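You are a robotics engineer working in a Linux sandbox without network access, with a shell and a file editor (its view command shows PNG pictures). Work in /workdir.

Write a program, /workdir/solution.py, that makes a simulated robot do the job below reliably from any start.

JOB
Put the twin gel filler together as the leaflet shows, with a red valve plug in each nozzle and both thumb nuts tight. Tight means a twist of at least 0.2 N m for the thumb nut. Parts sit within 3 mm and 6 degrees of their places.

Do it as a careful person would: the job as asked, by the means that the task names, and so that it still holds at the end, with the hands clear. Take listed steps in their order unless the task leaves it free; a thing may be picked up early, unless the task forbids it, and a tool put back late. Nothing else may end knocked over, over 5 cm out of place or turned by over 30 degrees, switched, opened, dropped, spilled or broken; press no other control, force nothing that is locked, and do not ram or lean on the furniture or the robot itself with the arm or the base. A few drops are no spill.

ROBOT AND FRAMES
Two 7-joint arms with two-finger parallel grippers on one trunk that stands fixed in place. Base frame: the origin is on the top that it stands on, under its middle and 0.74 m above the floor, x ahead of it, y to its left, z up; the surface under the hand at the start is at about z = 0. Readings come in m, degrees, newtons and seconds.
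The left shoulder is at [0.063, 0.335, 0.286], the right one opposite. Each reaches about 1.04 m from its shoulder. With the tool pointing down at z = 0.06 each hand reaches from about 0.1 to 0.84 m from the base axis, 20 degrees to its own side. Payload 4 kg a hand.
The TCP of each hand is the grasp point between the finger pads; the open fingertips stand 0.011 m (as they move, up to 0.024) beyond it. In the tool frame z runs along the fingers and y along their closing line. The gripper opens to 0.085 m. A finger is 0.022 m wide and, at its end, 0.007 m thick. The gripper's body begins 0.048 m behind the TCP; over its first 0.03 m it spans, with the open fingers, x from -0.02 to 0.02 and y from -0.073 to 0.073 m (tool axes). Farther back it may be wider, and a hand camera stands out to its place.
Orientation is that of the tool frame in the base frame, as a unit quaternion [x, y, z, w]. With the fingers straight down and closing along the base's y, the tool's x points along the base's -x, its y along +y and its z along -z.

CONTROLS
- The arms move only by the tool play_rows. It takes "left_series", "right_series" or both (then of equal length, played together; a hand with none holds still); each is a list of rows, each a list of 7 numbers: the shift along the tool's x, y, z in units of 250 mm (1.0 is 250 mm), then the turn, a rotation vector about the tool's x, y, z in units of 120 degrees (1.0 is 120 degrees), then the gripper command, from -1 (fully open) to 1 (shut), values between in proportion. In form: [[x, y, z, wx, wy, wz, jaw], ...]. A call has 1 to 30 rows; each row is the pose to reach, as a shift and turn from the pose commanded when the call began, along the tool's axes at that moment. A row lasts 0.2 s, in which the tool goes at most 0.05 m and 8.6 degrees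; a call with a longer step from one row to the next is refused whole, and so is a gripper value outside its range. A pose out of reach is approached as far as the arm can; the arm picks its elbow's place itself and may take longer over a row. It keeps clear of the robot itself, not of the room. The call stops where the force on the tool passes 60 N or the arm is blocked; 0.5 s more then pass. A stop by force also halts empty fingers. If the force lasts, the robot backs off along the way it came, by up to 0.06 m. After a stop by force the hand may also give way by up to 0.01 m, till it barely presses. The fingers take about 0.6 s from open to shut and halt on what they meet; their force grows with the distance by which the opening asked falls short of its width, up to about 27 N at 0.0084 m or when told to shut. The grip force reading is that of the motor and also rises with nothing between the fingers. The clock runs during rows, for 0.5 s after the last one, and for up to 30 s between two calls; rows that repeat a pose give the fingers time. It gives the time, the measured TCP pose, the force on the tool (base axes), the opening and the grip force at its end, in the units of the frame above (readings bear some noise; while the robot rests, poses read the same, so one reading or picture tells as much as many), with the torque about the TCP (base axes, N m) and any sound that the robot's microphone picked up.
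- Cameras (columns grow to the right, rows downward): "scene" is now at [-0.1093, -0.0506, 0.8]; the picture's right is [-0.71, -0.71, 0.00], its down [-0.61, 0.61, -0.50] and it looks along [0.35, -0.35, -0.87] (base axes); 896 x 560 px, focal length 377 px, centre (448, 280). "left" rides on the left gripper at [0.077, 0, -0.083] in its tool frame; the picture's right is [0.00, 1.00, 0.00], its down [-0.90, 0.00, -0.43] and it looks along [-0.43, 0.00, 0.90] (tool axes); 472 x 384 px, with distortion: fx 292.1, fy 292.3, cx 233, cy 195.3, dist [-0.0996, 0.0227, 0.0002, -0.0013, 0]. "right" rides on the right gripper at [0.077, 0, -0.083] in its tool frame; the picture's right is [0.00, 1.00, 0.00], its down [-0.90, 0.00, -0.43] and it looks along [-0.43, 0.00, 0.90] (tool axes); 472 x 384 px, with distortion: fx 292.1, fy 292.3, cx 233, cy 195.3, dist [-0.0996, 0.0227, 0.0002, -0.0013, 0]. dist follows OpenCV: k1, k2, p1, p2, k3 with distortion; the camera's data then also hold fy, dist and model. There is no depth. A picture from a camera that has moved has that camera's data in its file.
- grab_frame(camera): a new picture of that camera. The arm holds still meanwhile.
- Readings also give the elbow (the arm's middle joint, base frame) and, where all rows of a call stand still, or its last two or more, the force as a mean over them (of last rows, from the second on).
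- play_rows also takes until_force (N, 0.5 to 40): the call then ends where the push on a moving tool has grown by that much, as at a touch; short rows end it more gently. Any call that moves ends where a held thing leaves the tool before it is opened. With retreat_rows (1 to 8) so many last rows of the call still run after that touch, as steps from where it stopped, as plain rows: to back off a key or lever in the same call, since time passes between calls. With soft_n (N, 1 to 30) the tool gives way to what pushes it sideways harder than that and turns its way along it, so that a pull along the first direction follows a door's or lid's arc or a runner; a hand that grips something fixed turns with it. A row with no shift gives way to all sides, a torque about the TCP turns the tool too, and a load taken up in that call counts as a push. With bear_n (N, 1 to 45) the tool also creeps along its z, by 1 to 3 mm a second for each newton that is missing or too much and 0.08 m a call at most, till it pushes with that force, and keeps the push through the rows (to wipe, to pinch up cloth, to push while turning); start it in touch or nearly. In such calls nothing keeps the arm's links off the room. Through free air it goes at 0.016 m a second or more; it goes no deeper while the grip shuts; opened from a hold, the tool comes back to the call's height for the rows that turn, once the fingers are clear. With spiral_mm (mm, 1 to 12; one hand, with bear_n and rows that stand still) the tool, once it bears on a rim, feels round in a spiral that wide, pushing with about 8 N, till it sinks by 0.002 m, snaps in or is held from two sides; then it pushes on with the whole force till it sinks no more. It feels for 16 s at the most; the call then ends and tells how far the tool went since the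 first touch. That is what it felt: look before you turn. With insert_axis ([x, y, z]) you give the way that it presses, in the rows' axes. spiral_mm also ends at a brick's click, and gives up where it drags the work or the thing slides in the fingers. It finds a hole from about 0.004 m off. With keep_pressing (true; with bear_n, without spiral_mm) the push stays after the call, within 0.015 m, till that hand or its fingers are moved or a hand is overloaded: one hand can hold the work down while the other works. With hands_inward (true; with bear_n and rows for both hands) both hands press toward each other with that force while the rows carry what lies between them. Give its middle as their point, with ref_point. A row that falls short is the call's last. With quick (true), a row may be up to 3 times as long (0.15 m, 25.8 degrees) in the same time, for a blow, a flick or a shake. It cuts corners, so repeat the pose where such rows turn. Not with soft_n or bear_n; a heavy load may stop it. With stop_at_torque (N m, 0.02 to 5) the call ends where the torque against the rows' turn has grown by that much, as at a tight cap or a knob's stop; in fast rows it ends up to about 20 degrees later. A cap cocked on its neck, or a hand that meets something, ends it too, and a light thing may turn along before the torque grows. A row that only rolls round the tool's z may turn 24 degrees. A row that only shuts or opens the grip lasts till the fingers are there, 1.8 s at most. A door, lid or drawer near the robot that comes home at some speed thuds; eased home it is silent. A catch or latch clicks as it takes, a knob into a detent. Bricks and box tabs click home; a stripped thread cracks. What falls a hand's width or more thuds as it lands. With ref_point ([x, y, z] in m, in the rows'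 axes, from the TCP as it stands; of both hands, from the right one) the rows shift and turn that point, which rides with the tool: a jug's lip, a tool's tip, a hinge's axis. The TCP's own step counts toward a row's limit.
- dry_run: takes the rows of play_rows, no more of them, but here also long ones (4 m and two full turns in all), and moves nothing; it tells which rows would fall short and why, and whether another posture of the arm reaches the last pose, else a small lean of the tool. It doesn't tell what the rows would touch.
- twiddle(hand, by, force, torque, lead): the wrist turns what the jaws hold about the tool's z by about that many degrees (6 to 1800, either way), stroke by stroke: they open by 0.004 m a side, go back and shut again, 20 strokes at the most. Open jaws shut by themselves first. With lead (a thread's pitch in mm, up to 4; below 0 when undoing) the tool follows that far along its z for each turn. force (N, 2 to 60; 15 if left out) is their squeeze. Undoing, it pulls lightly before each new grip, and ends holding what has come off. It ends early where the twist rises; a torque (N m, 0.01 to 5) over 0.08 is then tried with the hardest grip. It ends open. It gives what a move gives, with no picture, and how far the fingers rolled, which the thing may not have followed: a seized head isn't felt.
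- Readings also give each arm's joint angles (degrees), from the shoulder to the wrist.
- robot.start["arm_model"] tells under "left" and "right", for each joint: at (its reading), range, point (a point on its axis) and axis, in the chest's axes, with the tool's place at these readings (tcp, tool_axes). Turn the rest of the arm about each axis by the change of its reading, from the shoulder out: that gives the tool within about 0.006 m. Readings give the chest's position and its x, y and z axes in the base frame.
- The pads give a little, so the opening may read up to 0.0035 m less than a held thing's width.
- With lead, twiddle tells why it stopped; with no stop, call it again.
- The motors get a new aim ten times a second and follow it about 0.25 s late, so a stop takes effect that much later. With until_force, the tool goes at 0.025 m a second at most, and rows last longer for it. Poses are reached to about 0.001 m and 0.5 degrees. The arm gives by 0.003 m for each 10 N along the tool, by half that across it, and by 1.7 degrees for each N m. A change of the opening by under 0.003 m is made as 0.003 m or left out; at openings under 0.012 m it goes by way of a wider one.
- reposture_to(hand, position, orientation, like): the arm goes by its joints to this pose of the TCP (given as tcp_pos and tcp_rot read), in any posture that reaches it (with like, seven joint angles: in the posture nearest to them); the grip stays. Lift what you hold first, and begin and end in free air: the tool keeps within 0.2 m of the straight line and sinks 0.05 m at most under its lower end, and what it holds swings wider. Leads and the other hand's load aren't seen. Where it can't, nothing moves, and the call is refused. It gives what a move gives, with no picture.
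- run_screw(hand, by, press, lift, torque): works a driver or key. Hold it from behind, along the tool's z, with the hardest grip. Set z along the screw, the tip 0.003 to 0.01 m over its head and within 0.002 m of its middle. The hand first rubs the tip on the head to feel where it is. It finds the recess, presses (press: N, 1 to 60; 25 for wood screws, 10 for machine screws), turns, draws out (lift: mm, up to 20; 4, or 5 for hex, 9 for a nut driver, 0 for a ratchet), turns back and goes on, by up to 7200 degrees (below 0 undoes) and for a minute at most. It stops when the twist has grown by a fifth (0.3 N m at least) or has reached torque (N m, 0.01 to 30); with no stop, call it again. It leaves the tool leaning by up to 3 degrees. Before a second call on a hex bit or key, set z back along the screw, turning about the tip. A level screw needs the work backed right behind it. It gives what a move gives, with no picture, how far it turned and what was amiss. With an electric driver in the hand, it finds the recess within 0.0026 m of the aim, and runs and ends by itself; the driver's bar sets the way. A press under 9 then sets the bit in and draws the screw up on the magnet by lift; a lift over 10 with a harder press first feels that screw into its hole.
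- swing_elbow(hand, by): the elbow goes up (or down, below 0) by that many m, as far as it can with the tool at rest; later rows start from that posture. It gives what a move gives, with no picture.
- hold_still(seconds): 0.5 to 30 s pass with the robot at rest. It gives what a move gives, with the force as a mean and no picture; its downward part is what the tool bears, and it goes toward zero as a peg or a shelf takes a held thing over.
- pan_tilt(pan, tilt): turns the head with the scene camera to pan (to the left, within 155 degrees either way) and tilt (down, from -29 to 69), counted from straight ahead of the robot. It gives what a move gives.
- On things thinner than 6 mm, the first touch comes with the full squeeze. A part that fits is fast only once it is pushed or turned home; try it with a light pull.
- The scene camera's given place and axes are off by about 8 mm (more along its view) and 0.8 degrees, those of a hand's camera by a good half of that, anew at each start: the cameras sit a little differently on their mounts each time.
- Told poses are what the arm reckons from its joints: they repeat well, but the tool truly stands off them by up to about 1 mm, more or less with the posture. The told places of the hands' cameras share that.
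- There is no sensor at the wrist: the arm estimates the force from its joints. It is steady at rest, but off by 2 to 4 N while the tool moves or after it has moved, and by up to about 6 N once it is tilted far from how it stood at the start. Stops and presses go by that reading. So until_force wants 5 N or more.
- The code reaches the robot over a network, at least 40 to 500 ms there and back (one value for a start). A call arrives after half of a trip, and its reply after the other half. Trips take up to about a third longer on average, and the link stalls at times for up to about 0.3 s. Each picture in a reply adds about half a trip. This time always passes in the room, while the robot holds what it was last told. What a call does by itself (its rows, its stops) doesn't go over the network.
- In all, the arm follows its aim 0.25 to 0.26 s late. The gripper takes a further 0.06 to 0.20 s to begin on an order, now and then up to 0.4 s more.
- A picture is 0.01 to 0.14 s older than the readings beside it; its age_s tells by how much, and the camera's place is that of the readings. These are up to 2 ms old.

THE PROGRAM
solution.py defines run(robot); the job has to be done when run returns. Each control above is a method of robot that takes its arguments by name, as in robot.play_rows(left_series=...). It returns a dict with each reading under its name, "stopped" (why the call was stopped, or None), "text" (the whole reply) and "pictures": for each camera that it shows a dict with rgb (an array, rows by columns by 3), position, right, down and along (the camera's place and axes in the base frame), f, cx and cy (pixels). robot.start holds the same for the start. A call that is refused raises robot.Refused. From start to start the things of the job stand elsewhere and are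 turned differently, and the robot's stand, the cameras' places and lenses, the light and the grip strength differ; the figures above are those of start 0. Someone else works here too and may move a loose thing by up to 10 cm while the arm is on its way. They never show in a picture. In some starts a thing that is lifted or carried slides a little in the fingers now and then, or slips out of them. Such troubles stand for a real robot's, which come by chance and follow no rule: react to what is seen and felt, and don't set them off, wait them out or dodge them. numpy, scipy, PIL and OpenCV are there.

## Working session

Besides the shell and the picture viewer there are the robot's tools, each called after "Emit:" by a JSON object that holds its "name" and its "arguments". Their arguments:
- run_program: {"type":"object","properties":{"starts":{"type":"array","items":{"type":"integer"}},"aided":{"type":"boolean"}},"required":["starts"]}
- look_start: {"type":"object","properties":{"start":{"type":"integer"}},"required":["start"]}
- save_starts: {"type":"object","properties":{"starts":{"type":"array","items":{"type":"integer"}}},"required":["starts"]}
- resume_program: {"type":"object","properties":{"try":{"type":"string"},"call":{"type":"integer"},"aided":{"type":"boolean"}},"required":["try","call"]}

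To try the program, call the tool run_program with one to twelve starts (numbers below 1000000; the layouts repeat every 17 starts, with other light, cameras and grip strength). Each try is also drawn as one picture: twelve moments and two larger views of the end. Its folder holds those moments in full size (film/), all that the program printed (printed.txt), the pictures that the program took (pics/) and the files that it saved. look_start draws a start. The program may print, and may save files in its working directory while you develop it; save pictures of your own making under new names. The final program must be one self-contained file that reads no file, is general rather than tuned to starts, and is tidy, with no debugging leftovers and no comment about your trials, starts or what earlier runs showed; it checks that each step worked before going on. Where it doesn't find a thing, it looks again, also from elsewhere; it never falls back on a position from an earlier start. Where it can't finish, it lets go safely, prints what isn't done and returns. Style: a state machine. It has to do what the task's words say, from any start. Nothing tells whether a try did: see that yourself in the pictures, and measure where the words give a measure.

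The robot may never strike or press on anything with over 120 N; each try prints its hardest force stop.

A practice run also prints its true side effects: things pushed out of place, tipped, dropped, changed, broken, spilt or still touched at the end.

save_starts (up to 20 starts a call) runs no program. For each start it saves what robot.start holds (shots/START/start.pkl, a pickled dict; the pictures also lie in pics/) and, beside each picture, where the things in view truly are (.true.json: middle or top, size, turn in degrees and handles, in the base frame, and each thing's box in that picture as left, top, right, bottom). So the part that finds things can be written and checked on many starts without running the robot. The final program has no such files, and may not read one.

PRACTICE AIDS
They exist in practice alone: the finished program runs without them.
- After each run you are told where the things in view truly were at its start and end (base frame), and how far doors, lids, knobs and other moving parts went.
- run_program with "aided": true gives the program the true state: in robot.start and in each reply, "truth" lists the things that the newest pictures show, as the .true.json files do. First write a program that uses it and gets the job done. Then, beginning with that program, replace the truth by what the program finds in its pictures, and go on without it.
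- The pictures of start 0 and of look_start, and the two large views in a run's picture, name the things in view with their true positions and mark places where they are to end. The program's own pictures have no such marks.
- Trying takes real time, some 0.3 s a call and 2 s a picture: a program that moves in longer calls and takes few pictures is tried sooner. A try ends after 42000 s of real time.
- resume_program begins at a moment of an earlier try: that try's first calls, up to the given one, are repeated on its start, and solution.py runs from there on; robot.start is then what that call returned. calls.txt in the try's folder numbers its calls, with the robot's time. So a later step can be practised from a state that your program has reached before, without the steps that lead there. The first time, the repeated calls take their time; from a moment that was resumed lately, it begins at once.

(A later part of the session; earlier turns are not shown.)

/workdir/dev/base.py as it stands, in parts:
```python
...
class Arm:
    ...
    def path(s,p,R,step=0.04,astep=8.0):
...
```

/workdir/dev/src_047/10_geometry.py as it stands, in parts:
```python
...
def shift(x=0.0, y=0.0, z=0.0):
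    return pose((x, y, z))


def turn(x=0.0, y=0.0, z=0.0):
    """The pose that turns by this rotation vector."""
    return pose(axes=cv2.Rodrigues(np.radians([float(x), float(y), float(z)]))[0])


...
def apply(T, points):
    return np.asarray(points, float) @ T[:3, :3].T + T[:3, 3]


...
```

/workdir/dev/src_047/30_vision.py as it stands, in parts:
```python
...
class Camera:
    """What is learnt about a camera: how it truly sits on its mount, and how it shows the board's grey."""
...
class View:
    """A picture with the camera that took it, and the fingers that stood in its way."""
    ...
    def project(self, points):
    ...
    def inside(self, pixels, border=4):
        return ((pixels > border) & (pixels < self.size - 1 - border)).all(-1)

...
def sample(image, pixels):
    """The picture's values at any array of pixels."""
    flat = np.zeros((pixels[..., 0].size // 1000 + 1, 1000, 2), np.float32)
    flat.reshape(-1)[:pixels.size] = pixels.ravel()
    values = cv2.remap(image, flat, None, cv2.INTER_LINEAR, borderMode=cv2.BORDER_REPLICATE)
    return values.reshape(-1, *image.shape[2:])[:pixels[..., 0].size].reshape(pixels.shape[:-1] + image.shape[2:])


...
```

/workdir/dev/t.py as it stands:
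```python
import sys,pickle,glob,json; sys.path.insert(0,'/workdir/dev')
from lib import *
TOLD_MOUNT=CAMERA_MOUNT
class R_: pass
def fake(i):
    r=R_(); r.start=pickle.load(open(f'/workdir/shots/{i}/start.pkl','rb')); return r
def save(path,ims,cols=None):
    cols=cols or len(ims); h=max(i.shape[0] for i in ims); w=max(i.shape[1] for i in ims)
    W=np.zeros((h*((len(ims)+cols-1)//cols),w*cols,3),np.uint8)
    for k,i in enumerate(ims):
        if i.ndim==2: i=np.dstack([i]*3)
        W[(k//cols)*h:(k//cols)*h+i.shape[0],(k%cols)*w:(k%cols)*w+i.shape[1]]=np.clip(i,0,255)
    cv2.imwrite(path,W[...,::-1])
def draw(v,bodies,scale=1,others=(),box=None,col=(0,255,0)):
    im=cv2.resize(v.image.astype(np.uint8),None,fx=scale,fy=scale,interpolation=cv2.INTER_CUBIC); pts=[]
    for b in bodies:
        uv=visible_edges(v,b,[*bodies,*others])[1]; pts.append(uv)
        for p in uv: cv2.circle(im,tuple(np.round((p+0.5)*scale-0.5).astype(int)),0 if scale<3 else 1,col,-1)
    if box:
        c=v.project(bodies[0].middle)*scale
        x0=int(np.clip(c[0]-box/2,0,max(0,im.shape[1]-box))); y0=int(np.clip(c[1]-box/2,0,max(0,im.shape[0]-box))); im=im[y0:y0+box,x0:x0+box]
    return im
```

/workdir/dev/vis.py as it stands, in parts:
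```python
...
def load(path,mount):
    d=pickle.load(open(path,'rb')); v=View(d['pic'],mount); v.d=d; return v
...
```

```bash
cd /workdir; cmp solution.py dev/solution_047.py && echo same; cat dev/audit.py; ls runs/047_start145 runs/047_start145/film; ls runs/047_start145/pics | tail -6; tail -12 runs/047_start145/calls.txt | cut -c1-250
```

```text
same
from tr import *
import os
np.set_printoptions(precision=1,suppress=True,linewidth=220)
WANT={'pan':(0,20),'nozzle plate':(0,76),'nozzle':(BORE_X,74),'plug':(BORE_X,93),'barrel':(BORE_X,116),'piston':(BORE_X,142),'clamp plate':(0,148),'nut':(POST_X,158),'bar':(0,185)}
for d in sorted(glob.glob(f'/workdir/runs/{sys.argv[1]}_*')):
    run=os.path.basename(d); R=list(records(d+'/trace.pkl')); st=R[0]['start']
    Bi=inv(find_board([View(st['pictures']['scene'],Camera())]))
    state=''; notes=[]; ey=-999; F=0; last={}; tq=[]; done=0; rep=0
    for r in R:
        if 'state' in r:
            state=r['state']
            if state=='advance': done+=1
        elif 'refused' in r: notes.append(f"{r['n']}refused")
        elif 'reply' in r:
            o=r['reply']
            if r['call']=='grab_frame':
                T=o.get('truth') or []; b=[t for t in T if t['name']=='filler base']
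                if b:
                    B=inv(shift(*1000*np.array(b[0]['centre'][:2]),8)@turn(z=b[0]['yaw']))
                    for t in T:
                        k=NAMES.get(t['name'],t['name'])
                        if k in WANT and done>max(i for i,s in enumerate(STEPS) if s.kind==k)-(k=='bar'):
                            p=apply(B,1000*np.array(t['centre'])); sd=np.sign(p[0]) if WANT[k][0] else 0
                            last[k,sd]=(norm(p-(sd*WANT[k][0],0,WANT[k][1])),t['tilt'])
            else:
                rep+=r['call']=='reposture_to'
                ey=max(ey,*(apply(Bi,1000*np.array(o[s+'_elbow']))[1] for s in('left','right')))
                F=max(F,*(norm(o[s+'_contact_force']) for s in('left','right')))
                if 'blocked' in (o['stopped'] or ''): notes.append(f"{r['n']}{state}:{o['stopped'][28:90]}")
                if state=='tighten': tq.append(max(o['left_torque'][2],o['right_torque'][2]))
    w=max(last,key=lambda k:last[k][0])
    print(run[4:],'parts',len(last),'worst',w[0],round(last[w][0],1),'tilt',max(min(v[1],180-v[1]) for v in last.values()),'elbow y',round(ey),'F',round(F),'twist',round(max(tq,default=0),2),'repostures',rep,*notes)
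runs/047_start145:
calls.txt
film
film.png
pics
printed.txt
solution.py

runs/047_start145/film:
00_0s.png
01_29s.png
02_86s.png
03_127s.png
04_162s.png
05_203s.png
06_260s.png
07_332s.png
08_417s.png
09_577s.png
10_716s.png
11_872s.png
578_right.json
578_right.png
584_right.json
584_right.png
590_right.json
590_right.png
534 862.3 s play_rows
535 863.9 s play_rows
536 864.9 s play_rows
537 865.0 s grab_frame
538 866.2 s play_rows
539 867.0 s play_rows
540 867.8 s play_rows
541 869.1 s play_rows
542 869.9 s play_rows
543 870.0 s grab_frame
544 870.8 s play_rows
545 871.9 s play_rows
```

View /workdir/runs/047_start155/film.png

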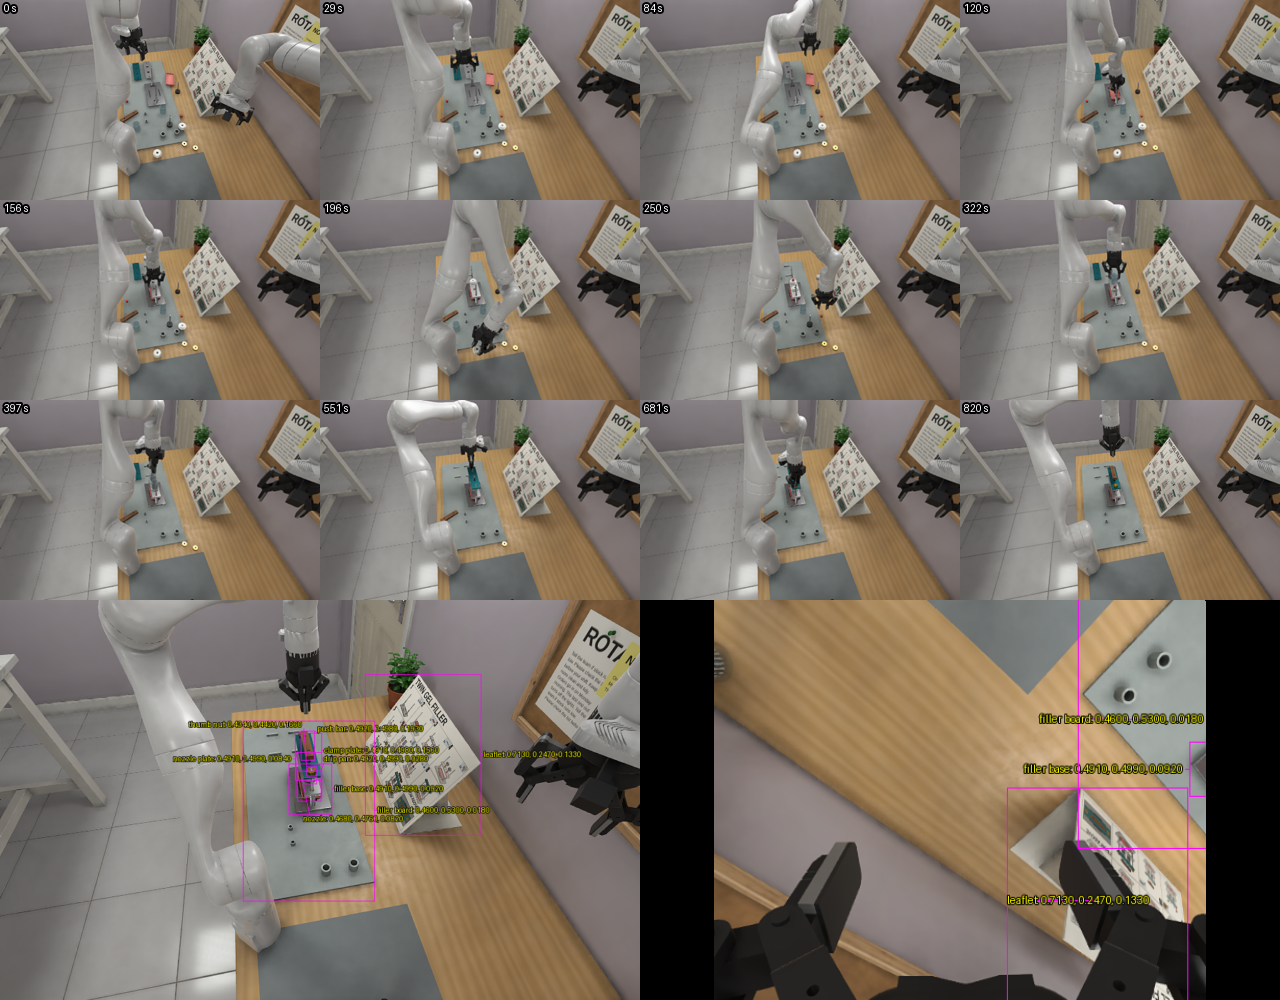

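```bash
cd /workdir/dev && cat > u7.py <<'E'
from t import *
import os
from PIL import Image
A=[];B=[]
for s in range(145,157):
    d=f'/workdir/runs/047_start{s}'
    mid,yaw={146:((491,499),-135),155:((491,499),-135),156:((463,-315),135)}.get(s,((499,-350),135))
    T=shift(*mid,8)@turn(z=yaw); plugs=apply(T,[(-32,0,102),(32,0,102)]); pist=apply(T,[(-32,0,111),(32,0,111)])
    V=[]
    for p in sorted(glob.glob(d+'/pics/*.json')):
        if 'scene' in p or 'true' in p: continue
        c=json.load(open(p)); c['rgb']=np.array(Image.open(p[:-5]+'.png').convert('RGB')); v=View(c,Camera()); v.raw=c['rgb']; v.name=os.path.basename(p)[:3]; V.append(v)
    def red(v):
        u=v.project(plugs)
        if not v.inside(u,15).all() or norm(v.eye-plugs.mean(0))>260: return 0
        im=v.image; m=((im[...,0]>1.9*im[...,1])&(im[...,0]>1.9*im[...,2])&(im[...,0]>60)).astype(np.float32)
        return sample(cv2.dilate(m,np.ones((15,15))),u).min()
    def crop(v,c,txt):
        u=v.project(c); x=int(np.clip(u[0]-130,0,472-260)); y=int(np.clip(u[1]-130,0,384-260)); im=v.raw[y:y+260,x:x+260].copy()
        cv2.putText(im,txt,(4,16),0,0.55,(255,255,0),2); return im
    k=max(i for i,v in enumerate(V) if red(v)>0.5)
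    A.append(crop(V[k],plugs.mean(0),f'{s} #{V[k].name}'))
    end=np.array(Image.open(sorted(glob.glob(d+'/film/*.png'))[-1]).convert('RGB'))
    c=json.load(open(sorted(glob.glob(d+'/pics/*scene.json'))[0])); c['rgb']=end; u=View(c,Camera()).project(apply(T,(0,0,100)))*end.shape[1]/896
    x,y=(u-60).astype(int); im=cv2.resize(end[y:y+120,x:x+120],(360,360),interpolation=cv2.INTER_CUBIC); cv2.putText(im,str(s),(4,16),0,0.55,(255,255,0),2); B.append(im)
save('s1.png',A,4); save('s2.png',B,4)
E
python3 u7.py
```

```text
(no output)
```

View /workdir/dev/s1.png

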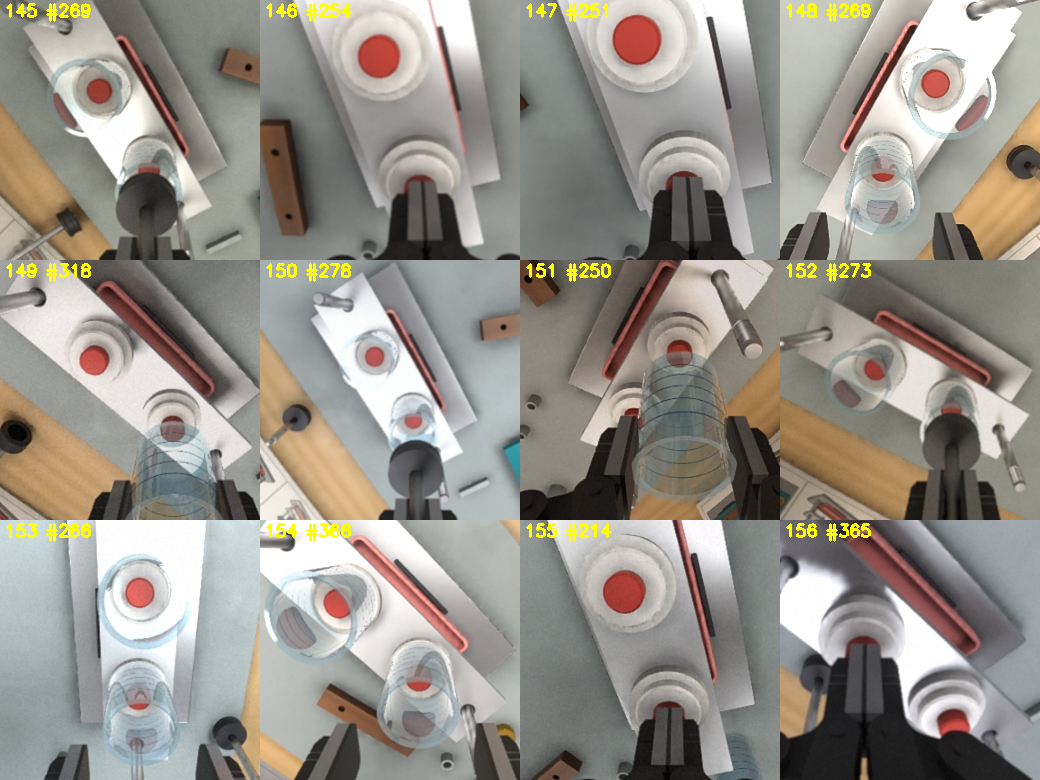

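View /workdir/dev/s2.png

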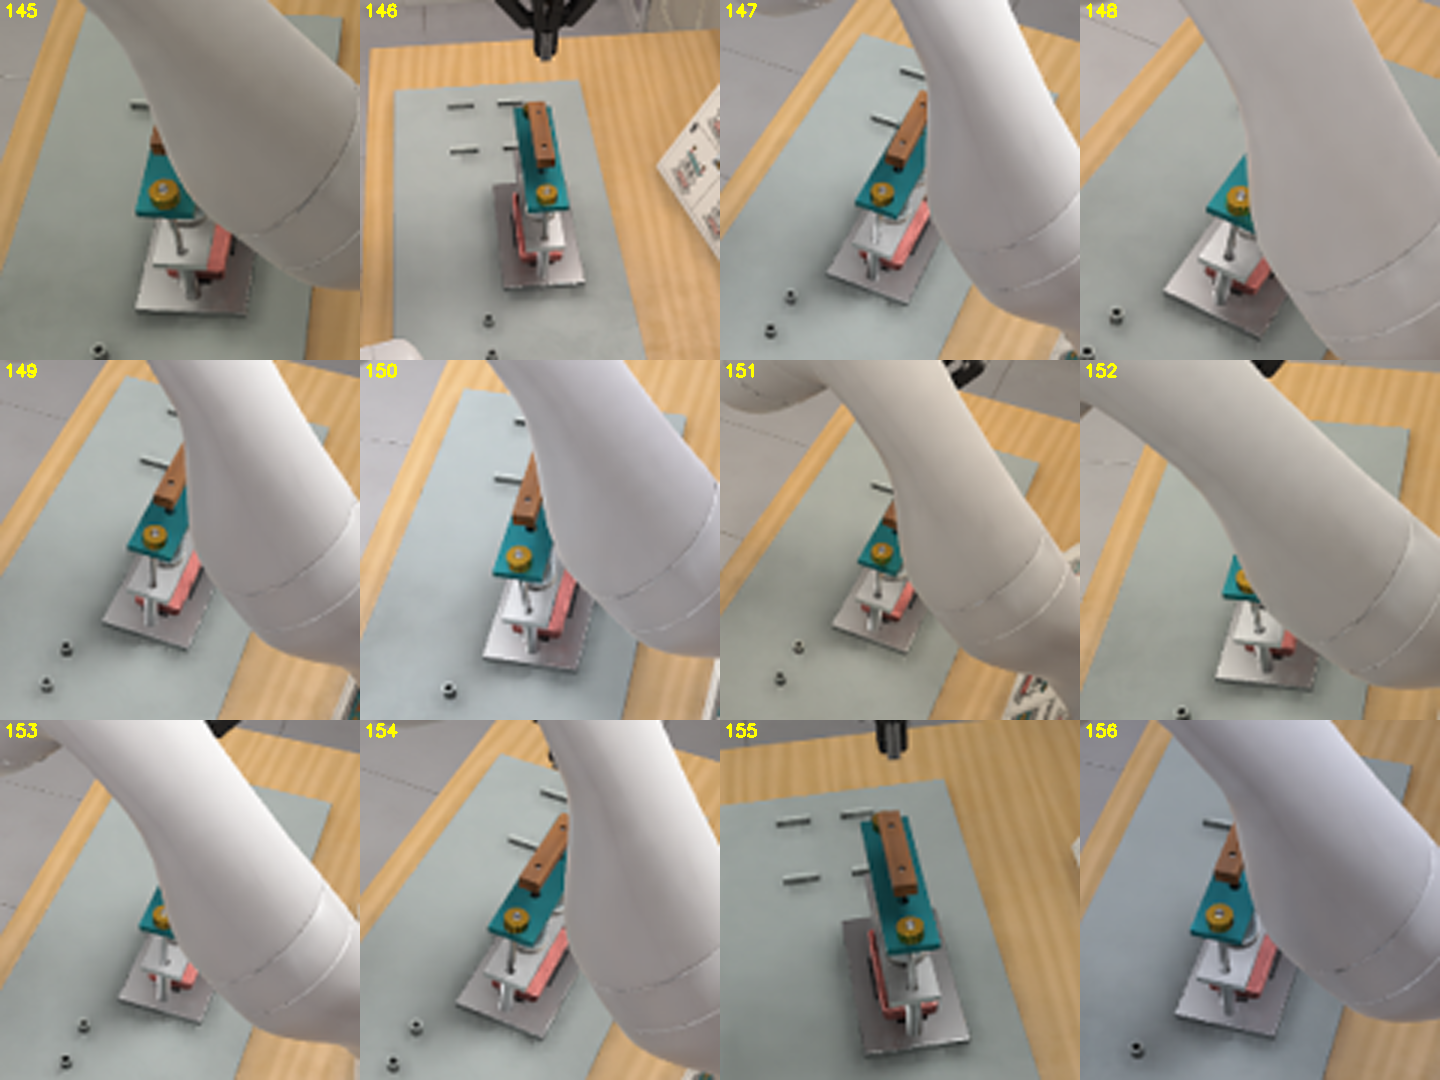

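```bash
cd /workdir/dev && cat > u8.py <<'E'
from t import *
import os
from PIL import Image
A=[]
for s in range(145,157):
    d=f'/workdir/runs/047_start{s}'
    mid,yaw={146:((491,499),-135),155:((491,499),-135),156:((463,-315),135)}.get(s,((499,-350),135))
    T=shift(*mid,8)@turn(z=yaw); c0=apply(T,(0,0,125)); V=[]
    for p in sorted(glob.glob(d+'/pics/*.json')):
        if 'scene' in p or 'true' in p: continue
        c=json.load(open(p)); c['rgb']=np.array(Image.open(p[:-5]+'.png').convert('RGB')); v=View(c,Camera()); v.raw=c['rgb']; v.name=os.path.basename(p)[:3]; V.append(v)
    def carrying(v):
        t=apply(inv(T),(v.told@inv(TOLD_MOUNT))[:3,3]); im=v.image
        return abs(t[0])<25 and 50<abs(t[1])<90 and 215<t[2]<270 and (im[...,1]>1.6*im[...,0]).mean()>0.08
    v=[v for v in V if carrying(v)][-1]
    u=v.project(c0); x=int(np.clip(u[0]-110,0,472-220)); y=int(np.clip(u[1]-75,0,384-150)); im=cv2.resize(v.raw[y:y+150,x:x+220],None,fx=1.6,fy=1.6,interpolation=cv2.INTER_CUBIC)
    cv2.putText(im,f'{s} #{v.name}',(4,16),0,0.55,(255,255,0),2); A.append(im)
save('s1.png',A,4)
E
python3 u8.py; cd ..; grep -c "slipped" runs/047_*/printed.txt; grep -h -v "in place$\|put together" runs/047_*/printed.txt | sort | uniq -c; grep -n "open(\|pickle\|truth\|TODO" solution.py; cmp solution.py runs/047_start156/solution.py && echo unchanged
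```

```text
runs/047_start145/printed.txt:0
runs/047_start146/printed.txt:0
runs/047_start147/printed.txt:0
runs/047_start148/printed.txt:0
runs/047_start149/printed.txt:3
runs/047_start150/printed.txt:1
runs/047_start151/printed.txt:0
runs/047_start152/printed.txt:2
runs/047_start153/printed.txt:0
runs/047_start154/printed.txt:0
runs/047_start155/printed.txt:0
runs/047_start156/printed.txt:1
      1 nozzle plate: it slipped out of the fingers
      1 nozzle: a barrel was set down for a better grasp
      1 nozzle: a nozzle was set down for a better grasp
      1 nozzle: it slipped out of the fingers
      1 nozzle: laid on its side for a better grasp
      1 nozzle: none was found
      1 nozzle: the grasp missed
      5 nut: a nut was set down for a better grasp
      4 nut: it slipped out of the fingers
      1 pan: it lies on a rail
      1 pan: it stopped 2 mm short
      2 pan: it stopped 3 mm short
      3 piston: a piston was set down for a better grasp
      1 piston: it slipped out of the fingers
      4 plug: a plug was set down for a better grasp
      1 plug: the grasp missed
unchanged
```

View /workdir/dev/s1.png

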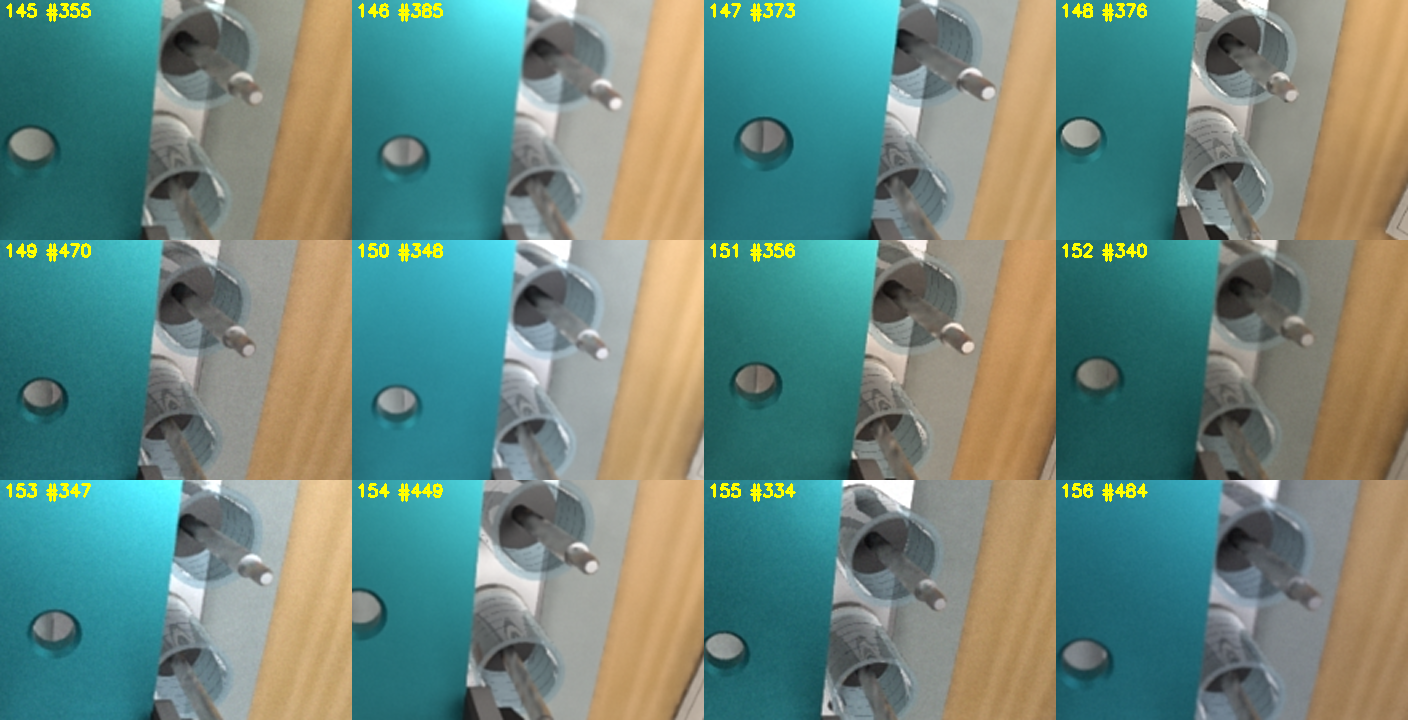

